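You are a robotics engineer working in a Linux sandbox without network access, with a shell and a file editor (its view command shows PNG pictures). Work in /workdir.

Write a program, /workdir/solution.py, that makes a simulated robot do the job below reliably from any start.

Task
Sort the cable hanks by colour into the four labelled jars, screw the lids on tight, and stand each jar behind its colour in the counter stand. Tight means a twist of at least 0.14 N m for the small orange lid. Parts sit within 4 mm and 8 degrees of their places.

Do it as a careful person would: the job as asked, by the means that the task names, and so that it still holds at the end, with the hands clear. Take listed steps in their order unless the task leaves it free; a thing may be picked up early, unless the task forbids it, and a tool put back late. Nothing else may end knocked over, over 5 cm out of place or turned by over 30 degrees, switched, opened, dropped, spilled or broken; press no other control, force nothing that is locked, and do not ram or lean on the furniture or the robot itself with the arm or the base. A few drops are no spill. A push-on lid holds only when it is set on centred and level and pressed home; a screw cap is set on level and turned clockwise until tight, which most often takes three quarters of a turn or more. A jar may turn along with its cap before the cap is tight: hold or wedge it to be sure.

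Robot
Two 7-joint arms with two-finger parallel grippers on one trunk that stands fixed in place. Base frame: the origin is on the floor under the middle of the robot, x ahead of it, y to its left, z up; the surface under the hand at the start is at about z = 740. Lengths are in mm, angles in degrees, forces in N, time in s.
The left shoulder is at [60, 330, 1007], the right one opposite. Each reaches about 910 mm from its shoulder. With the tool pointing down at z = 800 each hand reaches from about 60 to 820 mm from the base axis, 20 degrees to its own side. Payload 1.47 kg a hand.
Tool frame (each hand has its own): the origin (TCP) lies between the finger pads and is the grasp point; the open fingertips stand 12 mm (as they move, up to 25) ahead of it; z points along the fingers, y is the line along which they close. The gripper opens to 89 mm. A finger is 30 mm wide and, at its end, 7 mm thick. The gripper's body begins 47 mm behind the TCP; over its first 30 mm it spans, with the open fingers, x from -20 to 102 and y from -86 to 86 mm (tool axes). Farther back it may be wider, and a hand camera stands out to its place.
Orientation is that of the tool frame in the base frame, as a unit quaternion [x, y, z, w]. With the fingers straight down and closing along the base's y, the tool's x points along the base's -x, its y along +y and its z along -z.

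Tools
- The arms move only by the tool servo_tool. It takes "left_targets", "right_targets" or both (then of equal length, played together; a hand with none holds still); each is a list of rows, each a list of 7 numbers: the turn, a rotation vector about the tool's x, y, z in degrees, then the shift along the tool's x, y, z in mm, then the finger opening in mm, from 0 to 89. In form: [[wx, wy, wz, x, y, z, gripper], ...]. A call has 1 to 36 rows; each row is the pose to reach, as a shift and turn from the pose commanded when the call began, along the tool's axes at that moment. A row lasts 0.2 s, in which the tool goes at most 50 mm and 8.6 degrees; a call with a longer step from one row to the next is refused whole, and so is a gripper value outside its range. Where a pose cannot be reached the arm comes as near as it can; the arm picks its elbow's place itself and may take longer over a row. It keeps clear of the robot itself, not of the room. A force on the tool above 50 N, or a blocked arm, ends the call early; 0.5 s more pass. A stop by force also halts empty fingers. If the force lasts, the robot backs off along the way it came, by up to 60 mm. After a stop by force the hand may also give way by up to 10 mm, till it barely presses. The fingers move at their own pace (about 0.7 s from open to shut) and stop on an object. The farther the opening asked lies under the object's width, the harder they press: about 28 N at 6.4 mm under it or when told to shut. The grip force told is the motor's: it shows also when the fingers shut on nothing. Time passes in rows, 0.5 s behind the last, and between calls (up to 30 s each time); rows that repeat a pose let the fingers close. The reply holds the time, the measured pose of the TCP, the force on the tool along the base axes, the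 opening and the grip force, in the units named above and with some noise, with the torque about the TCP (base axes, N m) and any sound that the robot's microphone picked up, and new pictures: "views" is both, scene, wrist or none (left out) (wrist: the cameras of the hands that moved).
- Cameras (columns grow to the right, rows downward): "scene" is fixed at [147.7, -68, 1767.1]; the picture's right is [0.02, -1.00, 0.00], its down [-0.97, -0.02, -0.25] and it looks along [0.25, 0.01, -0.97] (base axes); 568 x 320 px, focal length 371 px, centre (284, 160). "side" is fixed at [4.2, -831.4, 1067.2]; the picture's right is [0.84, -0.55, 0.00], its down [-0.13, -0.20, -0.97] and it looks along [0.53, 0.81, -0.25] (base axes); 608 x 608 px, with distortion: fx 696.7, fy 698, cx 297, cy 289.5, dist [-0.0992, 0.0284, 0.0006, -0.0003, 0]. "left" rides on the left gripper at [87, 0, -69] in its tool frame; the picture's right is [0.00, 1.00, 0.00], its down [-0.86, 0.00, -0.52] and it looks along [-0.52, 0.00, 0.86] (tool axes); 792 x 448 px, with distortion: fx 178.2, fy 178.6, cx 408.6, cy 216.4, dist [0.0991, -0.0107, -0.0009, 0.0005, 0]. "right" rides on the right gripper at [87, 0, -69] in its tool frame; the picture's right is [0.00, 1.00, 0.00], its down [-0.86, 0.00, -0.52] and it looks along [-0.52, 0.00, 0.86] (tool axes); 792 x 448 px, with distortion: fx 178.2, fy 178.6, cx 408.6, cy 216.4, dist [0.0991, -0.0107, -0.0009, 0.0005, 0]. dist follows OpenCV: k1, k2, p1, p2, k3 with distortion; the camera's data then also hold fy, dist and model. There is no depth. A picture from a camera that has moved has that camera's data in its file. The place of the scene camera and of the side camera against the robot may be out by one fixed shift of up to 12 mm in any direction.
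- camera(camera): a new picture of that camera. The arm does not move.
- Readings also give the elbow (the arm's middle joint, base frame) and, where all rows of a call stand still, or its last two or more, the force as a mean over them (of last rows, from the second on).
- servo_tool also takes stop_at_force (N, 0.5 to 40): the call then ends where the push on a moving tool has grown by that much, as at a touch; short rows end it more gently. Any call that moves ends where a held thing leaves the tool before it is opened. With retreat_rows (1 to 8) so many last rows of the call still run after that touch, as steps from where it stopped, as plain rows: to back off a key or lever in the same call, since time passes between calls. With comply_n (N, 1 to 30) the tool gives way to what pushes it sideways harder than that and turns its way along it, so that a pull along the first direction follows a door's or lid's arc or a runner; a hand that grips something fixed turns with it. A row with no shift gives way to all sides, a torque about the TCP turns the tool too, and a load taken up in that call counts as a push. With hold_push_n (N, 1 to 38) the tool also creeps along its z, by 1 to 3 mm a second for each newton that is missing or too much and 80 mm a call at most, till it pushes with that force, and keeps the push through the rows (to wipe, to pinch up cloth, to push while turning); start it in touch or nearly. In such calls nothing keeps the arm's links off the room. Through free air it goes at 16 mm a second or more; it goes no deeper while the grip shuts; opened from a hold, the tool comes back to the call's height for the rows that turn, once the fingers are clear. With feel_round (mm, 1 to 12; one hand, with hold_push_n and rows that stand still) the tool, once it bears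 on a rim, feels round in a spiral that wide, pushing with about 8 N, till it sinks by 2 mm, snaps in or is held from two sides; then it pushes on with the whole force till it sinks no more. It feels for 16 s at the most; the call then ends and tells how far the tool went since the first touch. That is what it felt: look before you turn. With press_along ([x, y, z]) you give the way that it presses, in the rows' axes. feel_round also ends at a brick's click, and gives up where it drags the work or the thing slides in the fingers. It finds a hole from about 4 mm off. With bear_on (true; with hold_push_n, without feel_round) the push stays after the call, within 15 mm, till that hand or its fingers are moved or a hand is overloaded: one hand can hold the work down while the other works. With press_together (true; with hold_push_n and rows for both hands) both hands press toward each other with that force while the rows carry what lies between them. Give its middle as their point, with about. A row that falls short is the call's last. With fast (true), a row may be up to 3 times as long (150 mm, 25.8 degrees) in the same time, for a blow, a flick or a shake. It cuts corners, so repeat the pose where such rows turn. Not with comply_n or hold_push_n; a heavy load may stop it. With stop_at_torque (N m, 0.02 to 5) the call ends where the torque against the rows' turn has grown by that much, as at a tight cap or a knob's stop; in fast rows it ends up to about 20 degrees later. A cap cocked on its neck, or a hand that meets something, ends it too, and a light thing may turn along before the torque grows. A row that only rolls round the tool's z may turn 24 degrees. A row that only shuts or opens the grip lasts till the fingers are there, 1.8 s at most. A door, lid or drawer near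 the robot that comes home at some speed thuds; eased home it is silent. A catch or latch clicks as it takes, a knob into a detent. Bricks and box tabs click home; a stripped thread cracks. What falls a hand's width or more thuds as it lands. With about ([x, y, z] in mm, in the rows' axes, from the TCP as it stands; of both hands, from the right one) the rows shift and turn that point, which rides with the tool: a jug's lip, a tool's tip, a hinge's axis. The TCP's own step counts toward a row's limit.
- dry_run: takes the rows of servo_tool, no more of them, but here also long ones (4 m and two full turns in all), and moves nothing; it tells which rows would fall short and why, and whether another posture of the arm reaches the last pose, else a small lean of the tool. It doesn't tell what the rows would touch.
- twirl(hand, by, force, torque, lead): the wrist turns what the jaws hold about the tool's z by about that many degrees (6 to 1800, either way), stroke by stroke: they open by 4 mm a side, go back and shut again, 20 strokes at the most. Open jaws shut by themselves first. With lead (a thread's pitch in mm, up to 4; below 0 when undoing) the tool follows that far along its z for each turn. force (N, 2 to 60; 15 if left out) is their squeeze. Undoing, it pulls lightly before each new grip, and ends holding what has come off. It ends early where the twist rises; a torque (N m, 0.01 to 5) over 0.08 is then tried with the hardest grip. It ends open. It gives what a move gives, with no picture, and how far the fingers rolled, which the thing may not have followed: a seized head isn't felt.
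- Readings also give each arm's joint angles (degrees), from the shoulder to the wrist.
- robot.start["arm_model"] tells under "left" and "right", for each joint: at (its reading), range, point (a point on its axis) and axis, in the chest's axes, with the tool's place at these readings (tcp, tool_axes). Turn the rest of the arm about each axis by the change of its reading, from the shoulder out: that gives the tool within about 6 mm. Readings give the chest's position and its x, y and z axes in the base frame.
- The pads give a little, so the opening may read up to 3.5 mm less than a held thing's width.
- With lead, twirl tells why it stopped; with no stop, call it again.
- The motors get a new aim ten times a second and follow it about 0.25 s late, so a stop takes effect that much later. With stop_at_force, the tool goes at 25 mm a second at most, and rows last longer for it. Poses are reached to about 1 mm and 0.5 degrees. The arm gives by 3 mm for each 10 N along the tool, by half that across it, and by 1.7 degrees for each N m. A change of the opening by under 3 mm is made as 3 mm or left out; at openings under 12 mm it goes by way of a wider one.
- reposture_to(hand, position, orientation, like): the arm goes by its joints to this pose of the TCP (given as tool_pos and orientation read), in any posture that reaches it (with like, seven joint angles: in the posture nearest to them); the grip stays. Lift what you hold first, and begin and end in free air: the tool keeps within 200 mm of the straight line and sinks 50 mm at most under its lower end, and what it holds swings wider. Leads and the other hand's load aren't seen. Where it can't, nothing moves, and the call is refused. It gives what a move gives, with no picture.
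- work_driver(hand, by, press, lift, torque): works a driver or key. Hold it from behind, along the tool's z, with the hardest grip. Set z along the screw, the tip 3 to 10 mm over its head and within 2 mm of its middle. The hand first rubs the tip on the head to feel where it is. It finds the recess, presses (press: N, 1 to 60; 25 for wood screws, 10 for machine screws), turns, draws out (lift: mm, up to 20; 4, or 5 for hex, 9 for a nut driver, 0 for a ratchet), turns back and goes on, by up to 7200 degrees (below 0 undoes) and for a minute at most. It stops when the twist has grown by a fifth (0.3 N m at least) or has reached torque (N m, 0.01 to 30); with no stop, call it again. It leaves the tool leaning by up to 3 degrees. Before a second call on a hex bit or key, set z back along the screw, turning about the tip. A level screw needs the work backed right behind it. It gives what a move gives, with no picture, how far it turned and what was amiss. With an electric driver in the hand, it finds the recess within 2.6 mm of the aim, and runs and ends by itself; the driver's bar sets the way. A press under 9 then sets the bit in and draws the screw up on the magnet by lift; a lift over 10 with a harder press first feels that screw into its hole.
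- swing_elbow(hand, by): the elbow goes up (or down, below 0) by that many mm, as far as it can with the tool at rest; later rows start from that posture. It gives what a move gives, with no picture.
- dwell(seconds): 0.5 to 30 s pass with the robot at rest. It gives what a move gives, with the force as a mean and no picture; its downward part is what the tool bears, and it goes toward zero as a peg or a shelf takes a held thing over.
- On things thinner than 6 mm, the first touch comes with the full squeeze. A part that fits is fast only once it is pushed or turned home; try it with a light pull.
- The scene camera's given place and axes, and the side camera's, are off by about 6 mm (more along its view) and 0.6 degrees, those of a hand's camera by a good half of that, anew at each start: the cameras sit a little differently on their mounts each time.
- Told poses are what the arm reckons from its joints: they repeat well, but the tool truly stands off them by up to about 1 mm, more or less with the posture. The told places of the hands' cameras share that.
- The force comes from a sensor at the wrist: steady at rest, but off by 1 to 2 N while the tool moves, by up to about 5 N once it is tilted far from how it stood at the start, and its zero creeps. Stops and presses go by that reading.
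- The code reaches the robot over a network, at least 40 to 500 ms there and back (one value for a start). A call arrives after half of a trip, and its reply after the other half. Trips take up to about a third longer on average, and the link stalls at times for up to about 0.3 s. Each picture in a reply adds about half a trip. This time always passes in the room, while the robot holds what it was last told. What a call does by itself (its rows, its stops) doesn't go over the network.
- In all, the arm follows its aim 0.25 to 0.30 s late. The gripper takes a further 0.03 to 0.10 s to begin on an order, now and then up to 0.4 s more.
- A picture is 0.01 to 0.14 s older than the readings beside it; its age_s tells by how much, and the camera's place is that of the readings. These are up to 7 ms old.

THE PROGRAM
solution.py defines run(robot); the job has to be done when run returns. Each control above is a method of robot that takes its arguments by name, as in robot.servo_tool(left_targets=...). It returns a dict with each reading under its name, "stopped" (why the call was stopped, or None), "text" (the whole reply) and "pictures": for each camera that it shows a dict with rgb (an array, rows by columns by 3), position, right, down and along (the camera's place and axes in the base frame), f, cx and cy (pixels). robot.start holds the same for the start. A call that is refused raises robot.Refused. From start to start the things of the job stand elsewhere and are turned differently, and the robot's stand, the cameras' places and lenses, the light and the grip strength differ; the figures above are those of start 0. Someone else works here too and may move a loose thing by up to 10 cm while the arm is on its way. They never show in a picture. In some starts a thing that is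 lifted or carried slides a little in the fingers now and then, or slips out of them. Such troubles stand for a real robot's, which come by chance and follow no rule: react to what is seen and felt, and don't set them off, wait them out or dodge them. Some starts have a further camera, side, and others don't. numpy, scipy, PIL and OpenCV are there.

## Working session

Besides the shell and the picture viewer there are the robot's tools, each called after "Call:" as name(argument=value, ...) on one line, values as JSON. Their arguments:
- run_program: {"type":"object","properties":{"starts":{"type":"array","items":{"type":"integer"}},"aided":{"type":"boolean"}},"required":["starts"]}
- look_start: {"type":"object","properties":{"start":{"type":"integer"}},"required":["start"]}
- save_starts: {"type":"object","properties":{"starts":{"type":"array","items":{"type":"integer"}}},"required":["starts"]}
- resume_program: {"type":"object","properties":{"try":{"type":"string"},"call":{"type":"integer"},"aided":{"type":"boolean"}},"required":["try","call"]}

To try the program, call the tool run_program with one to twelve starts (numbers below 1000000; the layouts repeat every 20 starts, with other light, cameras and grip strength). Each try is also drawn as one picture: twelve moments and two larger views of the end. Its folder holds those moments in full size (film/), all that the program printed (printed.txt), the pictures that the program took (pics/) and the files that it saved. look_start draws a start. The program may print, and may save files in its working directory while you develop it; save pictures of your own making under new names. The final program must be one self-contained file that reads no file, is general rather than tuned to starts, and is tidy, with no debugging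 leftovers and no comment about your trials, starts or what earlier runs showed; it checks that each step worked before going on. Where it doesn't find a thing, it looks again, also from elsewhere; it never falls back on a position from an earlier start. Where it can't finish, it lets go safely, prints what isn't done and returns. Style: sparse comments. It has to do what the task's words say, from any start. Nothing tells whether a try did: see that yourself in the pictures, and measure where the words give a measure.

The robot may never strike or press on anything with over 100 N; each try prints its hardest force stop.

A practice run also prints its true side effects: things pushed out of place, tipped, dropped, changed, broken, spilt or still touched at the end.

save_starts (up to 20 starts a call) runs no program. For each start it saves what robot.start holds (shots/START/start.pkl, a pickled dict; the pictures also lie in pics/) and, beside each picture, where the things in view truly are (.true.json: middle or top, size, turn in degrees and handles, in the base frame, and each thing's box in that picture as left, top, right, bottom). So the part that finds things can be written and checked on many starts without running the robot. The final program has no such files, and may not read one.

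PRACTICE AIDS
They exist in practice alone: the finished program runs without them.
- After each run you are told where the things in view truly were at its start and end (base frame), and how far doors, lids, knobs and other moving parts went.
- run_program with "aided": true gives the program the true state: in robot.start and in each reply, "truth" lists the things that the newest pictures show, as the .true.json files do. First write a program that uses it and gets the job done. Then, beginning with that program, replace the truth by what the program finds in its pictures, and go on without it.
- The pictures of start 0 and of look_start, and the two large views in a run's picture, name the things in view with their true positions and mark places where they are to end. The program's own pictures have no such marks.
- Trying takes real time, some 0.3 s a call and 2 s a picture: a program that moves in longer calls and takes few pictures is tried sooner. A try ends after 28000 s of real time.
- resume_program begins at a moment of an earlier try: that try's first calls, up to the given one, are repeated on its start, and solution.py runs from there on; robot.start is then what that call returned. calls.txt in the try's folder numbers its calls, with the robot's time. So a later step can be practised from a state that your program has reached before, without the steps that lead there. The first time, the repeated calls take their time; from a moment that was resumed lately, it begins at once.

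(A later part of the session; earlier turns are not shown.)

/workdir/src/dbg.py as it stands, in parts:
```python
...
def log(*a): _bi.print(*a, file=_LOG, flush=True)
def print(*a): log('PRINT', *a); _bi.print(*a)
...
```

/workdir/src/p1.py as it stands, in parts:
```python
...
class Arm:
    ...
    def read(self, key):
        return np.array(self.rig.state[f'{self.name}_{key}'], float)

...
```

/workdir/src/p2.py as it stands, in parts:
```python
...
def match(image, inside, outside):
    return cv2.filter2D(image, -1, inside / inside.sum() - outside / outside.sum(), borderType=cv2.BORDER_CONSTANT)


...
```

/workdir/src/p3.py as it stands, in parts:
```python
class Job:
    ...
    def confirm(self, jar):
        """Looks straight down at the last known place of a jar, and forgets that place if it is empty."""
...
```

Call:
run_program(starts=[340,341,342,343,344,345,346,347,348,352,353,358], aided=true)

```text
start 340: the program ran to its end; ended at 1067 s after 613 calls; force stops 0; side effects: none; picture: runs/020_start340/film.png
truly, at the start (base frame, mm): white labelled jar middle [473.0, -260.0, 818.0], turned -90.0 degrees; white cable hank middle [444.0, 255.0, 762.0], turned 94.0 degrees; white cable hank middle [506.0, -385.0, 762.0], turned 94.0 degrees; pink labelled jar middle [473.0, 130.0, 818.0], turned -65.0 degrees; pink cable hank middle [320.0, 255.0, 762.0], turned 94.0 degrees; pink cable hank middle [382.0, -385.0, 762.0], turned 94.0 degrees; green labelled jar middle [418.0, -165.0, 818.0], turned -40.0 degrees; green cable hank middle [506.0, 255.0, 762.0], turned 94.0 degrees; green cable hank middle [320.0, -385.0, 762.0], turned 94.0 degrees; blue labelled jar middle [418.0, 35.0, 818.0], turned -15.0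 degrees; blue cable hank middle [382.0, 255.0, 762.0], turned 94.0 degrees; blue cable hank middle [444.0, -385.0, 762.0], turned 94.0 degrees; small orange lid middle [328.0, 70.0, 756.0], turned 90.0 degrees; small orange lid middle [328.0, -20.0, 756.0], turned 120.0 degrees; small orange lid middle [316.0, -126.0, 756.0], turned 83.0 degrees; small orange lid middle [328.0, -200.0, 756.0], turned -180.0 degrees
truly, at the end (base frame, mm): white labelled jar middle [549.0, 49.0, 826.0], turned -121.0 degrees; white cable hank middle [547.0, 44.0, 815.0], turned -27.0 degrees; white cable hank middle [559.0, 57.0, 816.0], turned -128.0 degrees; pink labelled jar middle [549.0, -26.0, 826.0], turned -34.0 degrees; pink cable hank middle [539.0, -34.0, 816.0], turned 49.0 degrees; pink cable hank middle [550.0, -18.0, 816.0], turned 25.0 degrees; green labelled jar middle [548.0, -102.0, 826.0], turned -87.0 degrees; green cable hank middle [554.0, -107.0, 816.0], turned 33.0 degrees; green cable hank middle [549.0, -89.0, 816.0], turned -66.0 degrees; blue labelled jar middle [547.0, -178.0, 826.0], turned 45.0 degrees; blue cable hank middle [540.0, -178.0, 816.0], turned 154.0 degrees; blue cable hank middle [557.0, -178.0, 817.0], turned -21.0 degrees; small orange lid middle [547.0, -178.0, 891.0], turned 64.0 degrees; small orange lid middle [549.0, -26.0, 891.0], turned 63.0 degrees; small orange lid middle [548.0, -102.0, 891.0], turned -27.0 degrees; small orange lid middle [549.0, 49.0, 891.0], turned -6.0 degrees
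Setback: something slipped out of the left hand.
Setback: something slipped out of the right hand.

start 341: the program ran to its end; ended at 1163 s after 643 calls; force stops 0; side effects: none; picture: runs/020_start341/film.png
truly, at the start (base frame, mm): white labelled jar middle [410.0, -324.0, 818.0], turned 169.0 degrees; white cable hank middle [394.0, 205.0, 762.0], turned 94.0 degrees; white cable hank middle [456.0, -435.0, 762.0], turned 94.0 degrees; pink labelled jar middle [423.0, 80.0, 818.0], turned -65.0 degrees; pink cable hank middle [270.0, 205.0, 762.0], turned 94.0 degrees; pink cable hank middle [332.0, -435.0, 762.0], turned 94.0 degrees; green labelled jar middle [371.0, -226.0, 818.0], turned 131.0 degrees; green cable hank middle [456.0, 205.0, 762.0], turned 94.0 degrees; green cable hank middle [270.0, -435.0, 762.0], turned 94.0 degrees; blue labelled jar middle [368.0, -15.0, 818.0], turned -15.0 degrees; blue cable hank middle [332.0, 205.0, 762.0], turned 94.0 degrees; blue cable hank middle [394.0, -435.0, 762.0], turned 94.0 degrees; small orange lid middle [278.0, 20.0, 756.0], turned 90.0 degrees; small orange lid middle [278.0, -70.0, 756.0], turned 120.0 degrees; small orange lid middle [278.0, -160.0, 756.0], turned 150.0 degrees; small orange lid middle [278.0, -250.0, 756.0], turned 180.0 degrees
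truly, at the end (base frame, mm): white labelled jar middle [498.0, -2.0, 826.0], turned 140.0 degrees; white cable hank middle [507.0, 5.0, 816.0], turned -136.0 degrees; white cable hank middle [498.0, -7.0, 817.0], turned -138.0 degrees; pink labelled jar middle [499.0, -78.0, 826.0], turned -66.0 degrees; pink cable hank middle [500.0, -85.0, 815.0], turned -27.0 degrees; pink cable hank middle [492.0, -69.0, 816.0], turned -26.0 degrees; green labelled jar middle [498.0, -154.0, 826.0], turned 101.0 degrees; green cable hank middle [495.0, -145.0, 815.0], turned -70.0 degrees; green cable hank middle [506.0, -154.0, 814.0], turned 163.0 degrees; blue labelled jar middle [497.0, -229.0, 826.0], turned 45.0 degrees; blue cable hank middle [504.0, -229.0, 815.0], turned 135.0 degrees; blue cable hank middle [485.0, -225.0, 816.0], turned -8.0 degrees; small orange lid middle [499.0, -78.0, 891.0], turned 2.0 degrees; small orange lid middle [498.0, -2.0, 891.0], turned 116.0 degrees; small orange lid middle [497.0, -229.0, 891.0], turned 179.0 degrees; small orange lid middle [498.0, -154.0, 891.0], turned 125.0 degrees
Setback: something slipped out of the left hand.
Setback: the lid is not where it was.

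start 342: the program ran to its end; ended at 1016 s after 541 calls; force stops 0; side effects: none; picture: runs/020_start342/film.png
truly, at the start (base frame, mm): white labelled jar middle [523.0, -110.0, 818.0], turned -90.0 degrees; white cable hank middle [494.0, 405.0, 762.0], turned 94.0 degrees; white cable hank middle [556.0, -235.0, 762.0], turned 94.0 degrees; pink labelled jar middle [523.0, 280.0, 818.0], turned -65.0 degrees; pink cable hank middle [370.0, 405.0, 762.0], turned 94.0 degrees; pink cable hank middle [432.0, -235.0, 762.0], turned 94.0 degrees; green labelled jar middle [468.0, -15.0, 818.0], turned -40.0 degrees; green cable hank middle [556.0, 405.0, 762.0], turned 94.0 degrees; green cable hank middle [370.0, -235.0, 762.0], turned 94.0 degrees; blue labelled jar middle [468.0, 185.0, 818.0], turned -15.0 degrees; blue cable hank middle [432.0, 405.0, 762.0], turned 94.0 degrees; blue cable hank middle [494.0, -235.0, 762.0], turned 94.0 degrees; small orange lid middle [369.0, 231.0, 756.0], turned 165.0 degrees; small orange lid middle [378.0, 130.0, 756.0], turned 120.0 degrees; small orange lid middle [378.0, 40.0, 756.0], turned 150.0 degrees; small orange lid middle [378.0, -50.0, 756.0], turned 180.0 degrees
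truly, at the end (base frame, mm): white labelled jar middle [599.0, 198.0, 826.0], turned -158.0 degrees; white cable hank middle [593.0, 209.0, 816.0], turned -69.0 degrees; white cable hank middle [610.0, 198.0, 816.0], turned -167.0 degrees; pink labelled jar middle [599.0, 123.0, 826.0], turned -35.0 degrees; pink cable hank middle [595.0, 117.0, 815.0], turned 80.0 degrees; pink cable hank middle [596.0, 132.0, 817.0], turned 53.0 degrees; green labelled jar middle [600.0, 48.0, 826.0], turned -11.0 degrees; green cable hank middle [595.0, 40.0, 815.0], turned 57.0 degrees; green cable hank middle [599.0, 55.0, 816.0], turned 88.0 degrees; blue labelled jar middle [598.0, -30.0, 826.0], turned 0.0 degrees; blue cable hank middle [590.0, -22.0, 816.0], turned 138.0 degrees; blue cable hank middle [602.0, -31.0, 815.0], turned -49.0 degrees; small orange lid middle [599.0, 123.0, 891.0], turned 170.0 degrees; small orange lid middle [598.0, -30.0, 891.0], turned 7.0 degrees; small orange lid middle [599.0, 198.0, 891.0], turned -54.0 degrees; small orange lid middle [600.0, 48.0, 891.0], turned 119.0 degrees

start 343: the program ran to its end; ended at 1250 s after 636 calls; force stops 0; side effects: none; picture: runs/020_start343/film.png
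truly, at the start (base frame, mm): white labelled jar middle [423.0, -160.0, 818.0], turned -90.0 degrees; white cable hank middle [394.0, 355.0, 762.0], turned 94.0 degrees; white cable hank middle [456.0, -285.0, 762.0], turned 94.0 degrees; pink labelled jar middle [423.0, 230.0, 818.0], turned -65.0 degrees; pink cable hank middle [270.0, 355.0, 762.0], turned 94.0 degrees; pink cable hank middle [332.0, -285.0, 762.0], turned 94.0 degrees; green labelled jar middle [368.0, -65.0, 818.0], turned -40.0 degrees; green cable hank middle [456.0, 355.0, 762.0], turned 94.0 degrees; green cable hank middle [270.0, -285.0, 762.0], turned 94.0 degrees; blue labelled jar middle [375.0, 127.0, 818.0], turned -61.0 degrees; blue cable hank middle [332.0, 355.0, 762.0], turned 94.0 degrees; blue cable hank middle [394.0, -285.0, 762.0], turned 94.0 degrees; small orange lid middle [278.0, 170.0, 756.0], turned 90.0 degrees; small orange lid middle [278.0, 80.0, 756.0], turned 120.0 degrees; small orange lid middle [278.0, -10.0, 756.0], turned 150.0 degrees; small orange lid middle [278.0, -100.0, 756.0], turned -180.0 degrees
truly, at the end (base frame, mm): white labelled jar middle [499.0, 149.0, 826.0], turned -61.0 degrees; white cable hank middle [492.0, 140.0, 816.0], turned 22.0 degrees; white cable hank middle [501.0, 153.0, 815.0], turned 83.0 degrees; pink labelled jar middle [499.0, 72.0, 826.0], turned -95.0 degrees; pink cable hank middle [493.0, 78.0, 816.0], turned -95.0 degrees; pink cable hank middle [505.0, 65.0, 816.0], turned -65.0 degrees; green labelled jar middle [497.0, -4.0, 826.0], turned -40.0 degrees; green cable hank middle [508.0, -7.0, 816.0], turned -8.0 degrees; green cable hank middle [493.0, 2.0, 816.0], turned 116.0 degrees; blue labelled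 jar middle [499.0, -77.0, 826.0], turned -30.0 degrees; blue cable hank middle [503.0, -84.0, 816.0], turned -87.0 degrees; blue cable hank middle [493.0, -70.0, 817.0], turned 105.0 degrees; small orange lid middle [499.0, -77.0, 891.0], turned 37.0 degrees; small orange lid middle [499.0, 72.0, 891.0], turned 67.0 degrees; small orange lid middle [499.0, 149.0, 891.0], turned 156.0 degrees; small orange lid middle [497.0, -4.0, 891.0], turned 94.0 degrees
Setback: something slipped out of the right hand.
Setback: something slipped out of the right hand.

start 344: the program ran to its end; ended at 1384 s after 728 calls; force stops 0; side effects: none; picture: runs/020_start344/film.png
truly, at the start (base frame, mm): white labelled jar middle [423.0, -110.0, 818.0], turned -90.0 degrees; white cable hank middle [394.0, 405.0, 762.0], turned 94.0 degrees; white cable hank middle [456.0, -235.0, 762.0], turned 94.0 degrees; pink labelled jar middle [434.0, 292.0, 818.0], turned -74.0 degrees; pink cable hank middle [270.0, 405.0, 762.0], turned 94.0 degrees; pink cable hank middle [332.0, -235.0, 762.0], turned 94.0 degrees; green labelled jar middle [368.0, -15.0, 818.0], turned -40.0 degrees; green cable hank middle [456.0, 405.0, 762.0], turned 94.0 degrees; green cable hank middle [270.0, -235.0, 762.0], turned 94.0 degrees; blue labelled jar middle [368.0, 185.0, 818.0], turned -15.0 degrees; blue cable hank middle [332.0, 405.0, 762.0], turned 94.0 degrees; blue cable hank middle [394.0, -235.0, 762.0], turned 94.0 degrees; small orange lid middle [278.0, 220.0, 756.0], turned 90.0 degrees; small orange lid middle [278.0, 130.0, 756.0], turned 120.0 degrees; small orange lid middle [278.0, 40.0, 756.0], turned 150.0 degrees; small orange lid middle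 [278.0, -50.0, 756.0], turned 180.0 degrees
truly, at the end (base frame, mm): white labelled jar middle [499.0, 199.0, 826.0], turned -85.0 degrees; white cable hank middle [506.0, 195.0, 816.0], turned -66.0 degrees; white cable hank middle [493.0, 204.0, 817.0], turned 115.0 degrees; pink labelled jar middle [499.0, 122.0, 826.0], turned -88.0 degrees; pink cable hank middle [496.0, 112.0, 816.0], turned -136.0 degrees; pink cable hank middle [504.0, 128.0, 817.0], turned 31.0 degrees; green labelled jar middle [499.0, 47.0, 826.0], turned 21.0 degrees; green cable hank middle [505.0, 54.0, 816.0], turned -35.0 degrees; green cable hank middle [491.0, 42.0, 816.0], turned -165.0 degrees; blue labelled jar middle [499.0, -28.0, 826.0], turned 14.0 degrees; blue cable hank middle [505.0, -30.0, 816.0], turned -27.0 degrees; blue cable hank middle [491.0, -26.0, 814.0], turned -24.0 degrees; small orange lid middle [499.0, -28.0, 891.0], turned -24.0 degrees; small orange lid middle [499.0, 47.0, 891.0], turned 66.0 degrees; small orange lid middle [499.0, 122.0, 891.0], turned -9.0 degrees; small orange lid middle [499.0, 199.0, 891.0], turned 99.0 degrees
Setback: something slipped out of the right hand.
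Setback: something slipped out of the left hand.
Setback: the left hand met something on its way down.
Setback: a lid is missing.

start 345: the program ran to its end; ended at 1163 s after 569 calls; force stops 0; side effects: none; picture: runs/020_start345/film.png
truly, at the start (base frame, mm): white labelled jar middle [523.0, -210.0, 818.0], turned -90.0 degrees; white cable hank middle [494.0, 305.0, 762.0], turned 94.0 degrees; white cable hank middle [556.0, -335.0, 762.0], turned 94.0 degrees; pink labelled jar middle [523.0, 180.0, 818.0], turned -65.0 degrees; pink cable hank middle [370.0, 305.0, 762.0], turned 94.0 degrees; pink cable hank middle [432.0, -335.0, 762.0], turned 94.0 degrees; green labelled jar middle [486.0, -115.0, 818.0], turned 88.0 degrees; green cable hank middle [556.0, 305.0, 762.0], turned 94.0 degrees; green cable hank middle [370.0, -335.0, 762.0], turned 94.0 degrees; blue labelled jar middle [468.0, 85.0, 818.0], turned -15.0 degrees; blue cable hank middle [432.0, 305.0, 762.0], turned 94.0 degrees; blue cable hank middle [494.0, -335.0, 762.0], turned 94.0 degrees; small orange lid middle [378.0, 120.0, 756.0], turned 90.0 degrees; small orange lid middle [378.0, 30.0, 756.0], turned 120.0 degrees; small orange lid middle [378.0, -60.0, 756.0], turned 150.0 degrees; small orange lid middle [378.0, -150.0, 756.0], turned -180.0 degrees
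truly, at the end (base frame, mm): white labelled jar middle [597.0, 100.0, 826.0], turned -76.0 degrees; white cable hank middle [593.0, 107.0, 816.0], turned 85.0 degrees; white cable hank middle [602.0, 92.0, 817.0], turned -88.0 degrees; pink labelled jar middle [599.0, 22.0, 826.0], turned -95.0 degrees; pink cable hank middle [591.0, 28.0, 816.0], turned -16.0 degrees; pink cable hank middle [605.0, 26.0, 817.0], turned 1.0 degrees; green labelled jar middle [598.0, -53.0, 826.0], turned 58.0 degrees; green cable hank middle [595.0, -59.0, 816.0], turned 15.0 degrees; green cable hank middle [608.0, -49.0, 816.0], turned -145.0 degrees; blue labelled jar middle [598.0, -129.0, 826.0], turned 14.0 degrees; blue cable hank middle [588.0, -122.0, 816.0], turned 166.0 degrees; blue cable hank middle [605.0, -123.0, 815.0], turned -16.0 degrees; small orange lid middle [598.0, -129.0, 891.0], turned 33.0 degrees; small orange lid middle [599.0, 22.0, 891.0], turned 65.0 degrees; small orange lid middle [598.0, -53.0, 891.0], turned 36.0 degrees; small orange lid middle [597.0, 100.0, 891.0], turned 124.0 degrees
Setback: something slipped out of the right hand.

start 346: the program ran to its end; ended at 1063 s after 561 calls; force stops 0; side effects: none; picture: runs/020_start346/film.png
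truly, at the start (base frame, mm): white labelled jar middle [537.0, -175.0, 818.0], turned 77.0 degrees; white cable hank middle [494.0, 355.0, 762.0], turned 94.0 degrees; white cable hank middle [556.0, -285.0, 762.0], turned 94.0 degrees; pink labelled jar middle [523.0, 230.0, 818.0], turned -65.0 degrees; pink cable hank middle [370.0, 355.0, 762.0], turned 94.0 degrees; pink cable hank middle [432.0, -285.0, 762.0], turned 94.0 degrees; green labelled jar middle [468.0, -65.0, 818.0], turned -40.0 degrees; green cable hank middle [556.0, 355.0, 762.0], turned 94.0 degrees; green cable hank middle [370.0, -285.0, 762.0], turned 94.0 degrees; blue labelled jar middle [471.0, 148.0, 818.0], turned 86.0 degrees; blue cable hank middle [432.0, 355.0, 762.0], turned 94.0 degrees; blue cable hank middle [494.0, -285.0, 762.0], turned 94.0 degrees; small orange lid middle [378.0, 170.0, 756.0], turned 90.0 degrees; small orange lid middle [378.0, 80.0, 756.0], turned 120.0 degrees; small orange lid middle [378.0, -10.0, 756.0], turned 150.0 degrees; small orange lid middle [378.0, -100.0, 756.0], turned 180.0 degrees
truly, at the end (base frame, mm): white labelled jar middle [597.0, 149.0, 826.0], turned 140.0 degrees; white cable hank middle [587.0, 153.0, 815.0], turned -22.0 degrees; white cable hank middle [603.0, 153.0, 816.0], turned -37.0 degrees; pink labelled jar middle [598.0, 73.0, 826.0], turned -95.0 degrees; pink cable hank middle [588.0, 66.0, 816.0], turned 51.0 degrees; pink cable hank middle [602.0, 76.0, 813.0], turned -157.0 degrees; green labelled jar middle [599.0, -3.0, 826.0], turned -40.0 degrees; green cable hank middle [604.0, 9.0, 816.0], turned 87.0 degrees; green cable hank middle [599.0, -7.0, 816.0], turned -59.0 degrees; blue labelled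 jar middle [599.0, -78.0, 826.0], turned 141.0 degrees; blue cable hank middle [587.0, -81.0, 816.0], turned -145.0 degrees; blue cable hank middle [601.0, -70.0, 815.0], turned 42.0 degrees; small orange lid middle [598.0, 73.0, 891.0], turned -84.0 degrees; small orange lid middle [599.0, -78.0, 891.0], turned 93.0 degrees; small orange lid middle [597.0, 149.0, 891.0], turned 66.0 degrees; small orange lid middle [599.0, -3.0, 891.0], turned 91.0 degrees

start 347: the program ran to its end; ended at 1127 s after 606 calls; force stops 0; side effects: none; picture: runs/020_start347/film.png
truly, at the start (base frame, mm): white labelled jar middle [574.0, -319.0, 818.0], turned -90.0 degrees; white cable hank middle [544.0, 205.0, 762.0], turned 94.0 degrees; white cable hank middle [606.0, -435.0, 762.0], turned 94.0 degrees; pink labelled jar middle [573.0, 80.0, 818.0], turned -65.0 degrees; pink cable hank middle [420.0, 205.0, 762.0], turned 94.0 degrees; pink cable hank middle [482.0, -435.0, 762.0], turned 94.0 degrees; green labelled jar middle [524.0, -229.0, 818.0], turned 81.0 degrees; green cable hank middle [606.0, 205.0, 762.0], turned 94.0 degrees; green cable hank middle [420.0, -435.0, 762.0], turned 94.0 degrees; blue labelled jar middle [518.0, -15.0, 818.0], turned -15.0 degrees; blue cable hank middle [482.0, 205.0, 762.0], turned 94.0 degrees; blue cable hank middle [544.0, -435.0, 762.0], turned 94.0 degrees; small orange lid middle [428.0, 20.0, 756.0], turned 90.0 degrees; small orange lid middle [428.0, -70.0, 756.0], turned 120.0 degrees; small orange lid middle [428.0, -160.0, 756.0], turned 150.0 degrees; small orange lid middle [428.0, -250.0, 756.0], turned -180.0 degrees
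truly, at the end (base frame, mm): white labelled jar middle [647.0, -2.0, 826.0], turned -54.0 degrees; white cable hank middle [643.0, 5.0, 815.0], turned -62.0 degrees; white cable hank middle [653.0, -6.0, 817.0], turned -13.0 degrees; pink labelled jar middle [648.0, -76.0, 826.0], turned -95.0 degrees; pink cable hank middle [650.0, -78.0, 816.0], turned 5.0 degrees; pink cable hank middle [639.0, -66.0, 816.0], turned -23.0 degrees; green labelled jar middle [649.0, -151.0, 826.0], turned 52.0 degrees; green cable hank middle [651.0, -158.0, 815.0], turned -52.0 degrees; green cable hank middle [651.0, -139.0, 816.0], turned -83.0 degrees; blue labelled jar middle [647.0, -228.0, 826.0], turned 19.0 degrees; blue cable hank middle [640.0, -237.0, 816.0], turned 20.0 degrees; blue cable hank middle [652.0, -223.0, 816.0], turned -3.0 degrees; small orange lid middle [647.0, -228.0, 891.0], turned 33.0 degrees; small orange lid middle [648.0, -76.0, 891.0], turned 65.0 degrees; small orange lid middle [649.0, -151.0, 891.0], turned 38.0 degrees; small orange lid middle [647.0, -2.0, 891.0], turned 70.0 degrees
Setback: something slipped out of the right hand.
Setback: something slipped out of the right hand.

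start 348: the program ran to its end; ended at 1127 s after 576 calls; force stops 0; side effects: none; picture: runs/020_start348/film.png
truly, at the start (base frame, mm): white labelled jar middle [458.0, -146.0, 818.0], turned 87.0 degrees; white cable hank middle [444.0, 355.0, 762.0], turned 94.0 degrees; white cable hank middle [506.0, -285.0, 762.0], turned 94.0 degrees; pink labelled jar middle [473.0, 230.0, 818.0], turned -65.0 degrees; pink cable hank middle [320.0, 355.0, 762.0], turned 94.0 degrees; pink cable hank middle [382.0, -285.0, 762.0], turned 94.0 degrees; green labelled jar middle [418.0, -65.0, 818.0], turned -40.0 degrees; green cable hank middle [506.0, 355.0, 762.0], turned 94.0 degrees; green cable hank middle [320.0, -285.0, 762.0], turned 94.0 degrees; blue labelled jar middle [427.0, 126.0, 818.0], turned 164.0 degrees; blue cable hank middle [382.0, 355.0, 762.0], turned 94.0 degrees; blue cable hank middle [444.0, -285.0, 762.0], turned 94.0 degrees; small orange lid middle [328.0, 170.0, 756.0], turned 90.0 degrees; small orange lid middle [328.0, 80.0, 756.0], turned 120.0 degrees; small orange lid middle [328.0, -10.0, 756.0], turned 150.0 degrees; small orange lid middle [328.0, -100.0, 756.0], turned -180.0 degrees
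truly, at the end (base frame, mm): white labelled jar middle [548.0, 148.0, 826.0], turned 19.0 degrees; white cable hank middle [559.0, 138.0, 816.0], turned -33.0 degrees; white cable hank middle [547.0, 148.0, 815.0], turned 178.0 degrees; pink labelled jar middle [547.0, 72.0, 826.0], turned -84.0 degrees; pink cable hank middle [537.0, 76.0, 815.0], turned -20.0 degrees; pink cable hank middle [554.0, 75.0, 816.0], turned -30.0 degrees; green labelled jar middle [548.0, -3.0, 826.0], turned -69.0 degrees; green cable hank middle [546.0, 2.0, 816.0], turned 88.0 degrees; green cable hank middle [551.0, -12.0, 816.0], turned -87.0 degrees; blue labelled jar middle [547.0, -78.0, 826.0], turned -136.0 degrees; blue cable hank middle [539.0, -83.0, 816.0], turned 85.0 degrees; blue cable hank middle [548.0, -70.0, 814.0], turned -113.0 degrees; small orange lid middle [547.0, -78.0, 891.0], turned 64.0 degrees; small orange lid middle [547.0, 72.0, 891.0], turned 66.0 degrees; small orange lid middle [548.0, -3.0, 891.0], turned 38.0 degrees; small orange lid middle [548.0, 148.0, 891.0], turned 29.0 degrees
Setback: something slipped out of the right hand.

start 352: the program ran to its end; ended at 1117 s after 620 calls; force stops 0; side effects: none; picture: runs/020_start352/film.png
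truly, at the start (base frame, mm): white labelled jar middle [573.0, -110.0, 818.0], turned -90.0 degrees; white cable hank middle [544.0, 405.0, 762.0], turned 94.0 degrees; white cable hank middle [606.0, -235.0, 762.0], turned 94.0 degrees; pink labelled jar middle [563.0, 295.0, 818.0], turned 76.0 degrees; pink cable hank middle [420.0, 405.0, 762.0], turned 94.0 degrees; pink cable hank middle [482.0, -235.0, 762.0], turned 94.0 degrees; green labelled jar middle [518.0, -15.0, 818.0], turned -40.0 degrees; green cable hank middle [606.0, 405.0, 762.0], turned 94.0 degrees; green cable hank middle [420.0, -235.0, 762.0], turned 94.0 degrees; blue labelled jar middle [518.0, 185.0, 818.0], turned -15.0 degrees; blue cable hank middle [482.0, 405.0, 762.0], turned 94.0 degrees; blue cable hank middle [544.0, -235.0, 762.0], turned 94.0 degrees; small orange lid middle [428.0, 220.0, 756.0], turned 90.0 degrees; small orange lid middle [428.0, 130.0, 756.0], turned 120.0 degrees; small orange lid middle [428.0, 40.0, 756.0], turned 150.0 degrees; small orange lid middle [428.0, -50.0, 756.0], turned -180.0 degrees
truly, at the end (base frame, mm): white labelled jar middle [649.0, 199.0, 826.0], turned -148.0 degrees; white cable hank middle [654.0, 210.0, 815.0], turned -109.0 degrees; white cable hank middle [653.0, 193.0, 816.0], turned -119.0 degrees; pink labelled jar middle [649.0, 123.0, 826.0], turned 136.0 degrees; pink cable hank middle [643.0, 128.0, 816.0], turned 102.0 degrees; pink cable hank middle [648.0, 115.0, 817.0], turned 107.0 degrees; green labelled jar middle [648.0, 49.0, 826.0], turned -7.0 degrees; green cable hank middle [638.0, 52.0, 816.0], turned -4.0 degrees; green cable hank middle [653.0, 52.0, 816.0], turned -42.0 degrees; blue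 labelled jar middle [649.0, -28.0, 826.0], turned 46.0 degrees; blue cable hank middle [642.0, -37.0, 816.0], turned 63.0 degrees; blue cable hank middle [651.0, -26.0, 816.0], turned 71.0 degrees; small orange lid middle [649.0, 123.0, 891.0], turned 126.0 degrees; small orange lid middle [649.0, -28.0, 891.0], turned 94.0 degrees; small orange lid middle [649.0, 199.0, 891.0], turned 6.0 degrees; small orange lid middle [648.0, 49.0, 891.0], turned 125.0 degrees
Setback: something slipped out of the right hand.
Setback: something slipped out of the right hand.

start 353: the program ran to its end; ended at 1287 s after 600 calls; force stops 0; side effects: none; picture: runs/020_start353/film.png
truly, at the start (base frame, mm): white labelled jar middle [404.0, -221.0, 818.0], turned -96.0 degrees; white cable hank middle [394.0, 305.0, 762.0], turned 94.0 degrees; white cable hank middle [456.0, -335.0, 762.0], turned 94.0 degrees; pink labelled jar middle [423.0, 180.0, 818.0], turned -65.0 degrees; pink cable hank middle [270.0, 305.0, 762.0], turned 94.0 degrees; pink cable hank middle [332.0, -335.0, 762.0], turned 94.0 degrees; green labelled jar middle [368.0, -115.0, 818.0], turned -40.0 degrees; green cable hank middle [456.0, 305.0, 762.0], turned 94.0 degrees; green cable hank middle [270.0, -335.0, 762.0], turned 94.0 degrees; blue labelled jar middle [368.0, 85.0, 818.0], turned -15.0 degrees; blue cable hank middle [332.0, 305.0, 762.0], turned 94.0 degrees; blue cable hank middle [394.0, -335.0, 762.0], turned 94.0 degrees; small orange lid middle [278.0, 120.0, 756.0], turned 90.0 degrees; small orange lid middle [278.0, 30.0, 756.0], turned 120.0 degrees; small orange lid middle [278.0, -60.0, 756.0], turned 150.0 degrees; small orange lid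 middle [278.0, -150.0, 756.0], turned -180.0 degrees
truly, at the end (base frame, mm): white labelled jar middle [498.0, 100.0, 826.0], turned -125.0 degrees; white cable hank middle [507.0, 104.0, 815.0], turned -152.0 degrees; white cable hank middle [497.0, 93.0, 817.0], turned -115.0 degrees; pink labelled jar middle [499.0, 22.0, 826.0], turned -96.0 degrees; pink cable hank middle [503.0, 33.0, 816.0], turned -139.0 degrees; pink cable hank middle [495.0, 18.0, 815.0], turned -130.0 degrees; green labelled jar middle [498.0, -53.0, 826.0], turned -67.0 degrees; green cable hank middle [488.0, -61.0, 816.0], turned -130.0 degrees; green cable hank middle [499.0, -51.0, 814.0], turned 39.0 degrees; blue labelled jar middle [498.0, -129.0, 826.0], turned 15.0 degrees; blue cable hank middle [496.0, -142.0, 816.0], turned -80.0 degrees; blue cable hank middle [494.0, -128.0, 816.0], turned 103.0 degrees; small orange lid middle [499.0, 22.0, 891.0], turned -25.0 degrees; small orange lid middle [498.0, -129.0, 891.0], turned 64.0 degrees; small orange lid middle [498.0, 100.0, 891.0], turned -28.0 degrees; small orange lid middle [498.0, -53.0, 891.0], turned 122.0 degrees
Setback: something slipped out of the right hand.

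start 358: the program ran to its end; ended at 1058 s after 563 calls; force stops 0; side effects: none; picture: runs/020_start358/film.png
truly, at the start (base frame, mm): white labelled jar middle [559.0, -266.0, 818.0], turned 176.0 degrees; white cable hank middle [544.0, 255.0, 762.0], turned 94.0 degrees; white cable hank middle [606.0, -385.0, 762.0], turned 94.0 degrees; pink labelled jar middle [573.0, 130.0, 818.0], turned -65.0 degrees; pink cable hank middle [420.0, 255.0, 762.0], turned 94.0 degrees; pink cable hank middle [482.0, -385.0, 762.0], turned 94.0 degrees; green labelled jar middle [518.0, -165.0, 818.0], turned -40.0 degrees; green cable hank middle [606.0, 255.0, 762.0], turned 94.0 degrees; green cable hank middle [420.0, -385.0, 762.0], turned 94.0 degrees; blue labelled jar middle [518.0, 35.0, 818.0], turned -15.0 degrees; blue cable hank middle [482.0, 255.0, 762.0], turned 94.0 degrees; blue cable hank middle [544.0, -385.0, 762.0], turned 94.0 degrees; small orange lid middle [428.0, 70.0, 756.0], turned 90.0 degrees; small orange lid middle [428.0, -20.0, 756.0], turned 120.0 degrees; small orange lid middle [428.0, -110.0, 756.0], turned 150.0 degrees; small orange lid middle [421.0, -215.0, 756.0], turned -47.0 degrees
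truly, at the end (base frame, mm): white labelled jar middle [649.0, 48.0, 826.0], turned 100.0 degrees; white cable hank middle [648.0, 56.0, 815.0], turned -78.0 degrees; white cable hank middle [657.0, 40.0, 816.0], turned 153.0 degrees; pink labelled jar middle [649.0, -26.0, 826.0], turned -93.0 degrees; pink cable hank middle [649.0, -16.0, 815.0], turned -80.0 degrees; pink cable hank middle [654.0, -30.0, 817.0], turned -62.0 degrees; green labelled jar middle [648.0, -103.0, 826.0], turned -87.0 degrees; green cable hank middle [652.0, -113.0, 816.0], turned -50.0 degrees; green cable hank middle [654.0, -92.0, 816.0], turned -112.0 degrees; blue labelled jar middle [648.0, -180.0, 826.0], turned 23.0 degrees; blue cable hank middle [638.0, -183.0, 815.0], turned 17.0 degrees; blue cable hank middle [651.0, -173.0, 816.0], turned 5.0 degrees; small orange lid middle [649.0, 48.0, 891.0], turned -114.0 degrees; small orange lid middle [649.0, -26.0, 891.0], turned 62.0 degrees; small orange lid middle [648.0, -180.0, 891.0], turned 93.0 degrees; small orange lid middle [648.0, -103.0, 891.0], turned -101.0 degrees
Setback: the lid is not where it was.
```

```bash
cd /workdir; cat > ev.sh <<'E'
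#!/bin/bash
# events of a batch
for d in runs/$1_start*; do echo "== $d"; awk '/INJECT/{inj=1; print; next} /held thing left|w 0.0 *$/ && !/withdraw|rest/{ if(!seen){print substr($0,1,75); seen=1; show=3; next} } /^      >/{ if(show>0 && /lid/){print substr($0,1,70); show--}; next} /PRINT/{print; seen=0; next} /LAID|UPTURNED|OFF|confirm.*PIC|PIC.*confirm|Error/{print substr($0,1,110)} /PIC/{show=0}' $d/log.txt; done
E
chmod +x ev.sh; ./ev.sh 020; echo "insert tries (lids):"; for f in runs/020_*/log.txt; do awk '/bring_lid\/level_load\/go/{if(n)printf n" "; n=0} /bring_lid\/insert\/feel/{n++} END{printf n" | "}' $f; done
```

```text
== runs/020_start340
INJECT lid 0
214 t411.3 cap_jar/bring_lid/go l [316.7 -125.6 902.5 -59.9 0.3] q [34 15 2
      > small orange lid [315.0 -124.0 756.0] yaw 84.0 tilt 0 rel [-3 
PRINT Setback: something slipped out of the left hand.
INJECT lid 1
392 t717.3 cap_jar/bring_lid/go r [326.9 69.8 945.7 80.0 -0.1] q [39 4 18 1
      > small orange lid [328.0 71.0 756.0] yaw 91.0 tilt 0 rel [2 1 1
PRINT Setback: something slipped out of the right hand.
== runs/020_start341
INJECT lid 6
PRINT Setback: something slipped out of the left hand.
   SEE lid [296.1 3.2 762.1] axis [-1.3 1.3] UPTURNED err [-0.7 2.0 -1.9] true tilt 180
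   OFF
   SEE lid [297.4 3.2 762.6] axis [0.9 1.2] UPTURNED err [0.3 2.0 -1.4] true tilt 180
   LAID [274 -65 764] [273.0, -65.0, 756.0] 0
PRINT Setback: the lid is not where it was.
== runs/020_start342
== runs/020_start343
INJECT lid 3
147 t348.9 cap_jar/bring_lid/go r [343.9 117.5 946.0 120.1 0.1] q [37 13 22
PRINT Setback: something slipped out of the right hand.
INJECT lid 3
176 t412.5 cap_jar/bring_lid/go r [344.0 118.0 946.2 120.1 -0.2] q [37 14 2
      > small orange lid [276.0 169.0 756.0] yaw 90.0 tilt 0 rel [79 -
PRINT Setback: something slipped out of the right hand.
== runs/020_start344
INJECT lid 9
150 t339.9 cap_jar/bring_lid/go r [468.9 -114.3 947.2 153.4 -0.2] q [23 0 5
      > small orange lid [411.0 -61.0 776.0] yaw -127.0 tilt 127 rel [
PRINT Setback: something slipped out of the right hand.
INJECT lid 0
179 t401.9 cap_jar/bring_lid/go l [278.0 -51.1 902.1 -199.8 -0.1] q [57 -1 
PRINT Setback: something slipped out of the left hand.
PRINT Setback: the left hand met something on its way down.
PRINT Setback: a lid is missing.
   SEE lid [414.4 -55.0 762.4] axis [0.3 0.2] UPTURNED err [0.4 -1.0 -1.6] true tilt 180
   LAID [498 -395 756] [498.0, -396.0, 748.0] 0
== runs/020_start345
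INJECT lid 2
287 t619.0 cap_jar/bring_lid/go r [409.8 95.3 946.2 119.9 0.1] q [36 17 17 
      > small orange lid [377.0 120.0 756.0] yaw 88.0 tilt 0 rel [37 -
PRINT Setback: something slipped out of the right hand.
== runs/020_start346
== runs/020_start347
INJECT lid 0
293 t568.9 cap_jar/bring_lid/go r [427.9 -159.4 901.6 -80.2 -0.1] q [14 -7 
PRINT Setback: something slipped out of the right hand.
INJECT lid 4
404 t770.5 cap_jar/bring_lid/go r [434.8 -184.1 946.6 -100.1 0.0] q [-1 -12
      > small orange lid [432.0 -237.0 756.0] yaw -175.0 tilt 0 rel [5
PRINT Setback: something slipped out of the right hand.
427 t0.0 PIC confirm-see_jar r
== runs/020_start348
INJECT lid 2
149 t335.6 cap_jar/bring_lid/go r [361.9 144.0 945.5 119.9 -0.0] q [40 20 2
      > small orange lid [328.0 166.0 756.0] yaw 89.0 tilt 0 rel [36 -
PRINT Setback: something slipped out of the right hand.
== runs/020_start352
INJECT lid 3
146 t303.3 cap_jar/bring_lid/go r [449.1 -3.1 945.8 86.6 0.1] q [25 9 16 11
      > small orange lid [428.0 38.0 756.0] yaw 153.0 tilt 0 rel [39 -
PRINT Setback: something slipped out of the right hand.
INJECT lid 3
175 t364.7 cap_jar/bring_lid/go r [448.4 -5.1 945.6 86.4 -0.2] q [24 8 16 1
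      > small orange lid [428.0 37.0 756.0] yaw 153.0 tilt 0 rel [41 -
PRINT Setback: something slipped out of the right hand.
== runs/020_start353
INJECT lid 2
314 t716.5 cap_jar/bring_lid/go r [320.4 130.7 945.5 119.9 0.3] q [43 13 19
      > small orange lid [280.0 117.0 756.0] yaw 88.0 tilt 0 rel [7 -4
PRINT Setback: something slipped out of the right hand.
== runs/020_start358
PRINT Setback: the lid is not where it was.
insert tries (lids):
3 1 2 5 | 1 5 5 1 | 3 3 1 1 | 1 5 2 3 | 5 7 1 5 | 5 1 3 3 | 3 6 1 3 | 2 1 4 2 | 2 1 3 4 | 5 1 3 1 | 1 6 3 1 | 5 2 2 4 | 
```

```bash
cd /workdir; n=$(grep -n "INJECT lid 6" runs/020_start341/log.txt | cut -d: -f1); sed -n "$((n-3)),+8p" runs/020_start341/log.txt | cut -c1-200; grep -nE "LIDS|JARS" runs/020_start341/log.txt | cut -c1-160; echo; n=$(grep -n "met something" runs/020_start344/log.txt | cut -d: -f1); sed -n "$((n-12)),+14p" runs/020_start344/log.txt | cut -c1-200; grep -nE "LIDS|JARS|PRINT" runs/020_start344/log.txt | cut -c1-160; echo; grep -nE -A3 "JARS" runs/020_start347/log.txt | grep -E "JARS|confirm" | cut -c1-160;  grep -A3 "PIC confirm" runs/020_start347/log.txt | cut -c1-160
python3 - <<'E'
import re,glob,numpy as np
E=[];M=[]
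for f in sorted(glob.glob('/workdir/runs/020_*/log.txt')):
    L=open(f).read().split('\n'); ctx=''
    for i,l in enumerate(L):
        if re.match(r'\d+ t',l): ctx=l
        if 'SEE jar' in l and 'bring_lid' in ctx: E.append(np.array(re.search(r'err \[(.*)\]',l)[1].split(),float))
        if l.startswith('      >') and 'jar' in l and ('insert' in ctx or 'hold_jar' in ctx or 'let_go' in ctx and 'bring' in ctx) and 'stand_jar' not in ctx and float(re.search(r'\[\S+ \S+ (\S+)\]',l)[1])<821: M.append(f[-14:-8]+ctx.split()[2]+l[6:70])
E=np.array(E); print(len(E),E.mean(0),E.std(0),abs(E).max(0)); print(*M[:30],sep='\n')
E
```

```text
144 t305.2 grasp/lower/go l [277.6 -68.0 770.0 -100.1 -0.2] q [39 18 22 132 -13 32 -29] F [-0.2 -0.1 -0.1] T [0.00 -0.02 0.00] w 78.3 ['head pan, tilt: [-19.8, 61.5]']
145 t306.2 grasp/close_on/fingers l [277.6 -68.0 770.0 -100.1 -0.2] q [39 18 22 132 -13 32 -29] F [-0.1 -0.2 -0.1] T [0.01 -0.01 0.00] w 58.9 ['head pan, tilt: [-19.8, 61.5]']
      > small orange lid [276.0 -70.0 756.0] yaw 120.0 tilt 0 rel [2 1 14]
INJECT lid 6
146 t310.0 cap_jar/bring_lid/go l [392.1 89.0 944.9 -100.1 0.3] q [24 -10 12 131 3 58 -66] F [0.0 -0.2 -0.1] T [0.03 0.00 0.00] w 0.0 ['head pan, tilt: [-19.8, 61.5]']
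      > small orange lid [313.0 1.0 768.0] yaw 24.0 tilt 155 rel [100 62 178]
PRINT Setback: something slipped out of the left hand.
147 t311.0 recover/withdraw/fingers l [392.1 89.0 944.9 -100.1 0.3] q [24 -10 12 131 3 58 -66] F [0.1 -0.2 -0.1] T [0.02 0.02 0.00] w 14.1 ['head pan, tilt: [-19.8, 61.5]']
148 t312.4 withdraw/rest/go l [391.6 89.3 1039.5 -100.1 0.4] q [24 -14 11 119 3 74 -67] F [-0.1 -0.1 -0.2] T [0.00 -0.01 0.00] w 14.1 ['head pan, tilt: [-19.8, 61.5]']
25:   JARS white[409.6 -324.0][-0.4 -0.0] pink[422.8 79.9][-0.2 -0.1] green[371.5 -226.0][0.5 -0.0] blue[368.5 -14.1][0.5 0.9]
26:   LIDS [1.2 -0.5 -0.3] [0.4 0.6 0.5] [1.1 0.1 -0.8] [0.6 0.3 -0.2]
215:   JARS white[409.3 -324.1][-0.7 -0.1] pink[422.9 79.9][-0.1 -0.1] green[370.8 -225.9][-0.2 0.1] blue[368.6 -14.3][0.6 0.7]
216:   LIDS [0.5 0.2 -0.0] [0.9 -0.3 -0.6] [0.7 -0.4 0.4] [0.5 0.2 0.9]
255:   JARS white[409.3 -324.2][-0.7 -0.2] pink[423.0 79.9][-0.0 -0.1] green[370.9 -225.9][-0.1 0.1] blue[368.4 -14.7][0.4 0.3]
256:   LIDS [0.6 0.4 0.8] [0.7 -0.0 1.1] [0.3 -1.1 0.2] [-1.3 1.6 -10.1]
585:   JARS white[409.4 -324.3][-0.6 -0.3] pink[423.8 77.8][0.8 -1.2]L889 green[412.0 -213.0][-0.0 -0.0]L891 blue[415.2 -64.1][0.2 0.9]
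586:   LIDS [0.9 -0.6 0.2] [0.7 -0.0 -0.5]
811:   JARS white[371.9 -310.6][-0.1 2.4]L892 pink[423.9 77.4][0.9 -1.6]L889 green[411.6 -213.3][-0.4 -0.3]L892 blue[414.0 -64.9][-0.0 0.1]L892
812:   LIDS
969:   JARS white[500.2 -0.9][2.2 1.1]L895P pink[500.0 -77.4][1.0 0.6]L895P green[499.8 -152.9][1.8 1.1]L894P blue[498.3 -230.1][1.3 -1.1]L896P
970:   LIDS

245 t531.5 cap_jar/rest/go l [424.2 -109.6 1036.8 -119.6 -0.1] q [41 19 12 81 -4 80 -67] F [0.1 1.0 0.4] T [-0.14 0.01 0.01] w 71.7 
246 t534.1 cap_jar/rest/unwind l [331.4 574.9 1038.9 -0.0 -0.1] q [-8 -26 -28 127 -12 76 -30] F [0.1 1.2 0.7] T [-0.16 0.01 0.01] w 71.7 
   HOLD 0.6s white left
247 t540.2 tighten/hold_jar/go l [370.4 -123.7 1006.5 15.6 15.0] q [30 13 35 98 -24 70 88] F [0.3 0.7 0.6] T [-0.09 0.06 -0.01] w 79.5 
248 t0.0 PIC hold_jar-see_jar l
   SEE jar white [426.8 -108.8] err [0.8 0.2]
249 t543.4 tighten/hold_jar/go l [420.6 -111.1 938.0 15.9 80.0] q [55 31 24 110 -90 92 138] F [0.6 0.1 1.1] T [-0.04 0.17 0.03] w 79.5 
250 t549.5 hold_jar/lower/go l [421.7 -110.7 819.5 15.5 80.2] q [58 46 20 105 -94 93 149] F [0.8 -1.0 2.7] T [0.04 0.14 0.07] w 79.5 ["stopped in row 25 (left hand): the force on the tool changed by a
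      > white labelled jar [426.0 -111.0 818.0] yaw -84.0 tilt 0 rel [-1 1 4]
      > white cable hank [434.0 -115.0 808.0] yaw -66.0 tilt 169 rel [-10 7 13]
      > white cable hank [420.0 -106.0 809.0] yaw 116.0 tilt 12 rel [-10 -5 1]
      > small orange lid [426.0 -111.0 888.0] yaw -179.0 tilt 0 rel [68 1 -8]
PRINT Setback: the left hand met something on its way down.
251 t551.1 withdraw/rest/go l [421.9 -109.5 1037.7 15.4 80.0] q [54 19 24 109 -87 90 127] F [0.6 -0.4 0.9] T [-0.01 0.14 0.11] w 79.5 
252 t555.1 withdraw/rest/unwind l [329.8 575.7 1038.3 -0.0 0.1] q [-7 -26 -29 127 -13 77 -30] F [0.0 0.6 0.7] T [-0.07 0.00 0.02] w 79.5 
25:   JARS white[422.5 -110.3][-0.5 -0.3] pink[434.0 292.4][0.0 0.4] green[368.1 -15.1][0.1 -0.1] blue[368.7 185.8][0.7 0.8]
26:   LIDS [-0.3 0.1 -1.3] [0.5 0.0 -1.0] [0.0 0.8 -1.6] [0.0 0.6 -2.2]
228:   JARS white[424.1 -110.5][-0.9 -0.5] pink[451.1 292.6][-0.9 -0.4] green[368.0 -15.3][0.0 -0.3] blue[368.6 185.6][0.6 0.6]
229:   LIDS [0.1 -0.1 -0.8] [-0.1 0.0 -1.5] [-0.1 0.3 -1.5] [0.2 -0.1 -0.8]
243:PRINT Setback: something slipped out of the right hand.
267:   JARS white[424.2 -110.4][-0.8 -0.4] pink[451.3 292.3][-0.7 -0.7] green[368.0 -15.1][-0.0 -0.1] blue[368.8 185.6][0.8 0.6]
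268:   LIDS [0.6 -0.0 -1.1] [-0.1 0.0 -1.1] [0.4 0.3 -1.1]
281:PRINT Setback: something slipped out of the left hand.
321:   JARS white[424.5 -110.5][-0.5 -0.5] pink[451.4 292.5][-0.6 -0.5] green[368.0 -15.3][0.0 -0.3] blue[368.8 185.7][0.8 0.7]
322:   LIDS [0.6 -0.1 -1.0] [0.3 -0.0 -1.5] [0.2 0.1 -0.5]
380:PRINT Setback: the left hand met something on its way down.
403:   JARS white[425.8 -111.1][-0.2 -0.1]L893 pink[451.4 292.7][-0.6 -0.3] green[367.9 -15.4][-0.1 -0.4] blue[368.8 185.7][0.8 0.7]
404:   LIDS [0.5 -0.1 -1.2] [0.3 0.2 -1.0]
678:PRINT Setback: a lid is missing.
699:   JARS white[426.6 -110.3][-0.4 -0.3]L890 pink[353.3 86.9][0.3 1.9] green[334.1 -111.8][0.1 0.2]L890 blue[368.9 184.5][0.9 0.5]L891
700:   LIDS [0.1 0.0 -0.6]
893:   JARS white[274.3 -13.6][0.3 -0.6]L890 pink[314.5 109.2][1.5 1.2]L891 green[334.0 -111.6][0.0 0.4]L890 blue[368.9 184.2][0.9 0.2]L891
894:   LIDS
1056:   JARS white[499.8 199.6][0.8 0.6]L895P pink[500.6 122.6][1.6 0.6]L895P green[499.7 47.2][0.7 0.2]L895P blue[499.5 -28.4][0.5 -0.4]L896P
1057:   LIDS

25:   JARS white[573.5 -319.0][-0.5 0.0] pink[572.9 80.4][-0.1 0.4] green[524.0 -229.1][0.0 -0.1] blue[518.5 -14.2][0.5 0.8]
256:   JARS white[573.3 -319.2][-0.7 -0.2] pink[573.1 80.7][0.1 0.7] green[523.9 -229.6][-0.1 -0.6] blue[517.9 -13.1][-0.1 0.9]
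452:   JARS white[573.1 -319.4][-0.9 -0.4] pink[572.3 78.8][0.3 -1.2]L890 green[523.9 -229.5][-0.1 -0.5] blue[517.8 -13.8][0.8 0.2]L891
599:   JARS white[483.0 -114.1][1.0 -0.1] pink[572.2 78.5][0.2 -1.5]L891 green[523.8 -228.6][-0.2 -0.6]L890 blue[517.8 -14.1][0.8 -0.1]L891
602-426 t818.2 survey/confirm/go r [521.6 -179.6 1003.0 119.9 0.3] q [12 2 7 108 -0 70 -102] F [-0.2 0.5 -0.2] T [-0.06 -0.02 -0.01] w 14.0 
712:   JARS white[484.6 -115.6][0.6 0.4]L890 pink[572.5 78.8][0.5 -1.2]L890 green[523.8 -228.6][-0.2 -0.6]L890 blue[517.8 -13.0][0.8 1.0]L892
872:   JARS white[648.0 -1.7][1.0 0.3]L895P pink[649.3 -75.8][1.3 0.2]L895P green[650.3 -151.9][1.3 -0.9]L895P blue[647.3 -228.3][0.3 -0.3]L895P
427 t0.0 PIC confirm-see_jar r
   SEE jar white [481.6 -113.9] err [-0.4 0.1]
428 t819.4 cap_jar/rest/go r [520.6 -180.5 1037.6 119.9 0.3] q [11 1 6 104 0 75 -102] F [-0.1 0.6 -0.3] T [-0.08 -0.02 -0.01] w 14.0 
429 t821.5 cap_jar/rest/unwind r [427.9 -605.0 1037.5 0.1 0.1] q [-6 -4 -29 110 -2 74 -35] F [-0.2 0.5 -0.3] T [-0.07 -0.02 0.00] w 14.0 
48 [0.07291667 0.02291667] [0.62140284 0.53744751] [1.6 1.6]
art340tighten/hold_jar/fingers> blue labelled jar [465.0 -15.0 818.0] yaw -15.0 tilt 0 rel [5 
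art341tighten/hold_jar/fingers> pink labelled jar [423.0 78.0 818.0] yaw -65.0 tilt 0 rel [4 1
art341bring_lid/insert/feel> green labelled jar [414.0 -215.0 818.0] yaw 131.0 tilt 1 rel [
art341bring_lid/insert/go> green labelled jar [413.0 -214.0 818.0] yaw 131.0 tilt 0 rel [
art341bring_lid/insert/go> green labelled jar [412.0 -213.0 818.0] yaw 131.0 tilt 1 rel [
art343bring_lid/let_go/fingers> green labelled jar [415.0 -89.0 818.0] yaw -40.0 tilt 0 rel [-
art344hold_jar/lower/go> white labelled jar [426.0 -111.0 818.0] yaw -84.0 tilt 0 rel [
art344bring_lid/let_go/fingers> pink labelled jar [314.0 108.0 818.0] yaw -88.0 tilt 0 rel [-0
art346bring_lid/insert/go> white labelled jar [534.0 -176.0 818.0] yaw 80.0 tilt 1 rel [-
art346bring_lid/let_go/fingers> white labelled jar [533.0 -177.0 818.0] yaw 80.0 tilt 0 rel [-
art346bring_lid/insert/go> pink labelled jar [472.0 284.0 818.0] yaw -65.0 tilt 1 rel [0 
art347bring_lid/insert/go> white labelled jar [483.0 -114.0 819.0] yaw -23.0 tilt 2 rel [
art347bring_lid/let_go/fingers> white labelled jar [484.0 -116.0 818.0] yaw -24.0 tilt 0 rel [
art348bring_lid/insert/go> white labelled jar [442.0 -192.0 818.0] yaw 80.0 tilt 1 rel [2
art348tighten/hold_jar/fingers> pink labelled jar [464.0 283.0 818.0] yaw -54.0 tilt 0 rel [3 
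art352tighten/hold_jar/fingers> pink labelled jar [465.0 310.0 818.0] yaw 76.0 tilt 0 rel [3 1
art353bring_lid/let_go/fingers> white labelled jar [413.0 -266.0 818.0] yaw -94.0 tilt 0 rel [
art353tighten/hold_jar/fingers> white labelled jar [413.0 -268.0 818.0] yaw -95.0 tilt 0 rel [
art358bring_lid/insert/go> pink labelled jar [574.0 130.0 818.0] yaw -62.0 tilt 1 rel [-2
art358tighten/hold_jar/fingers> pink labelled jar [574.0 129.0 818.0] yaw -63.0 tilt 0 rel [4 
art358bring_lid/let_go/fingers> green labelled jar [513.0 -161.0 818.0] yaw -57.0 tilt 0 rel [
```

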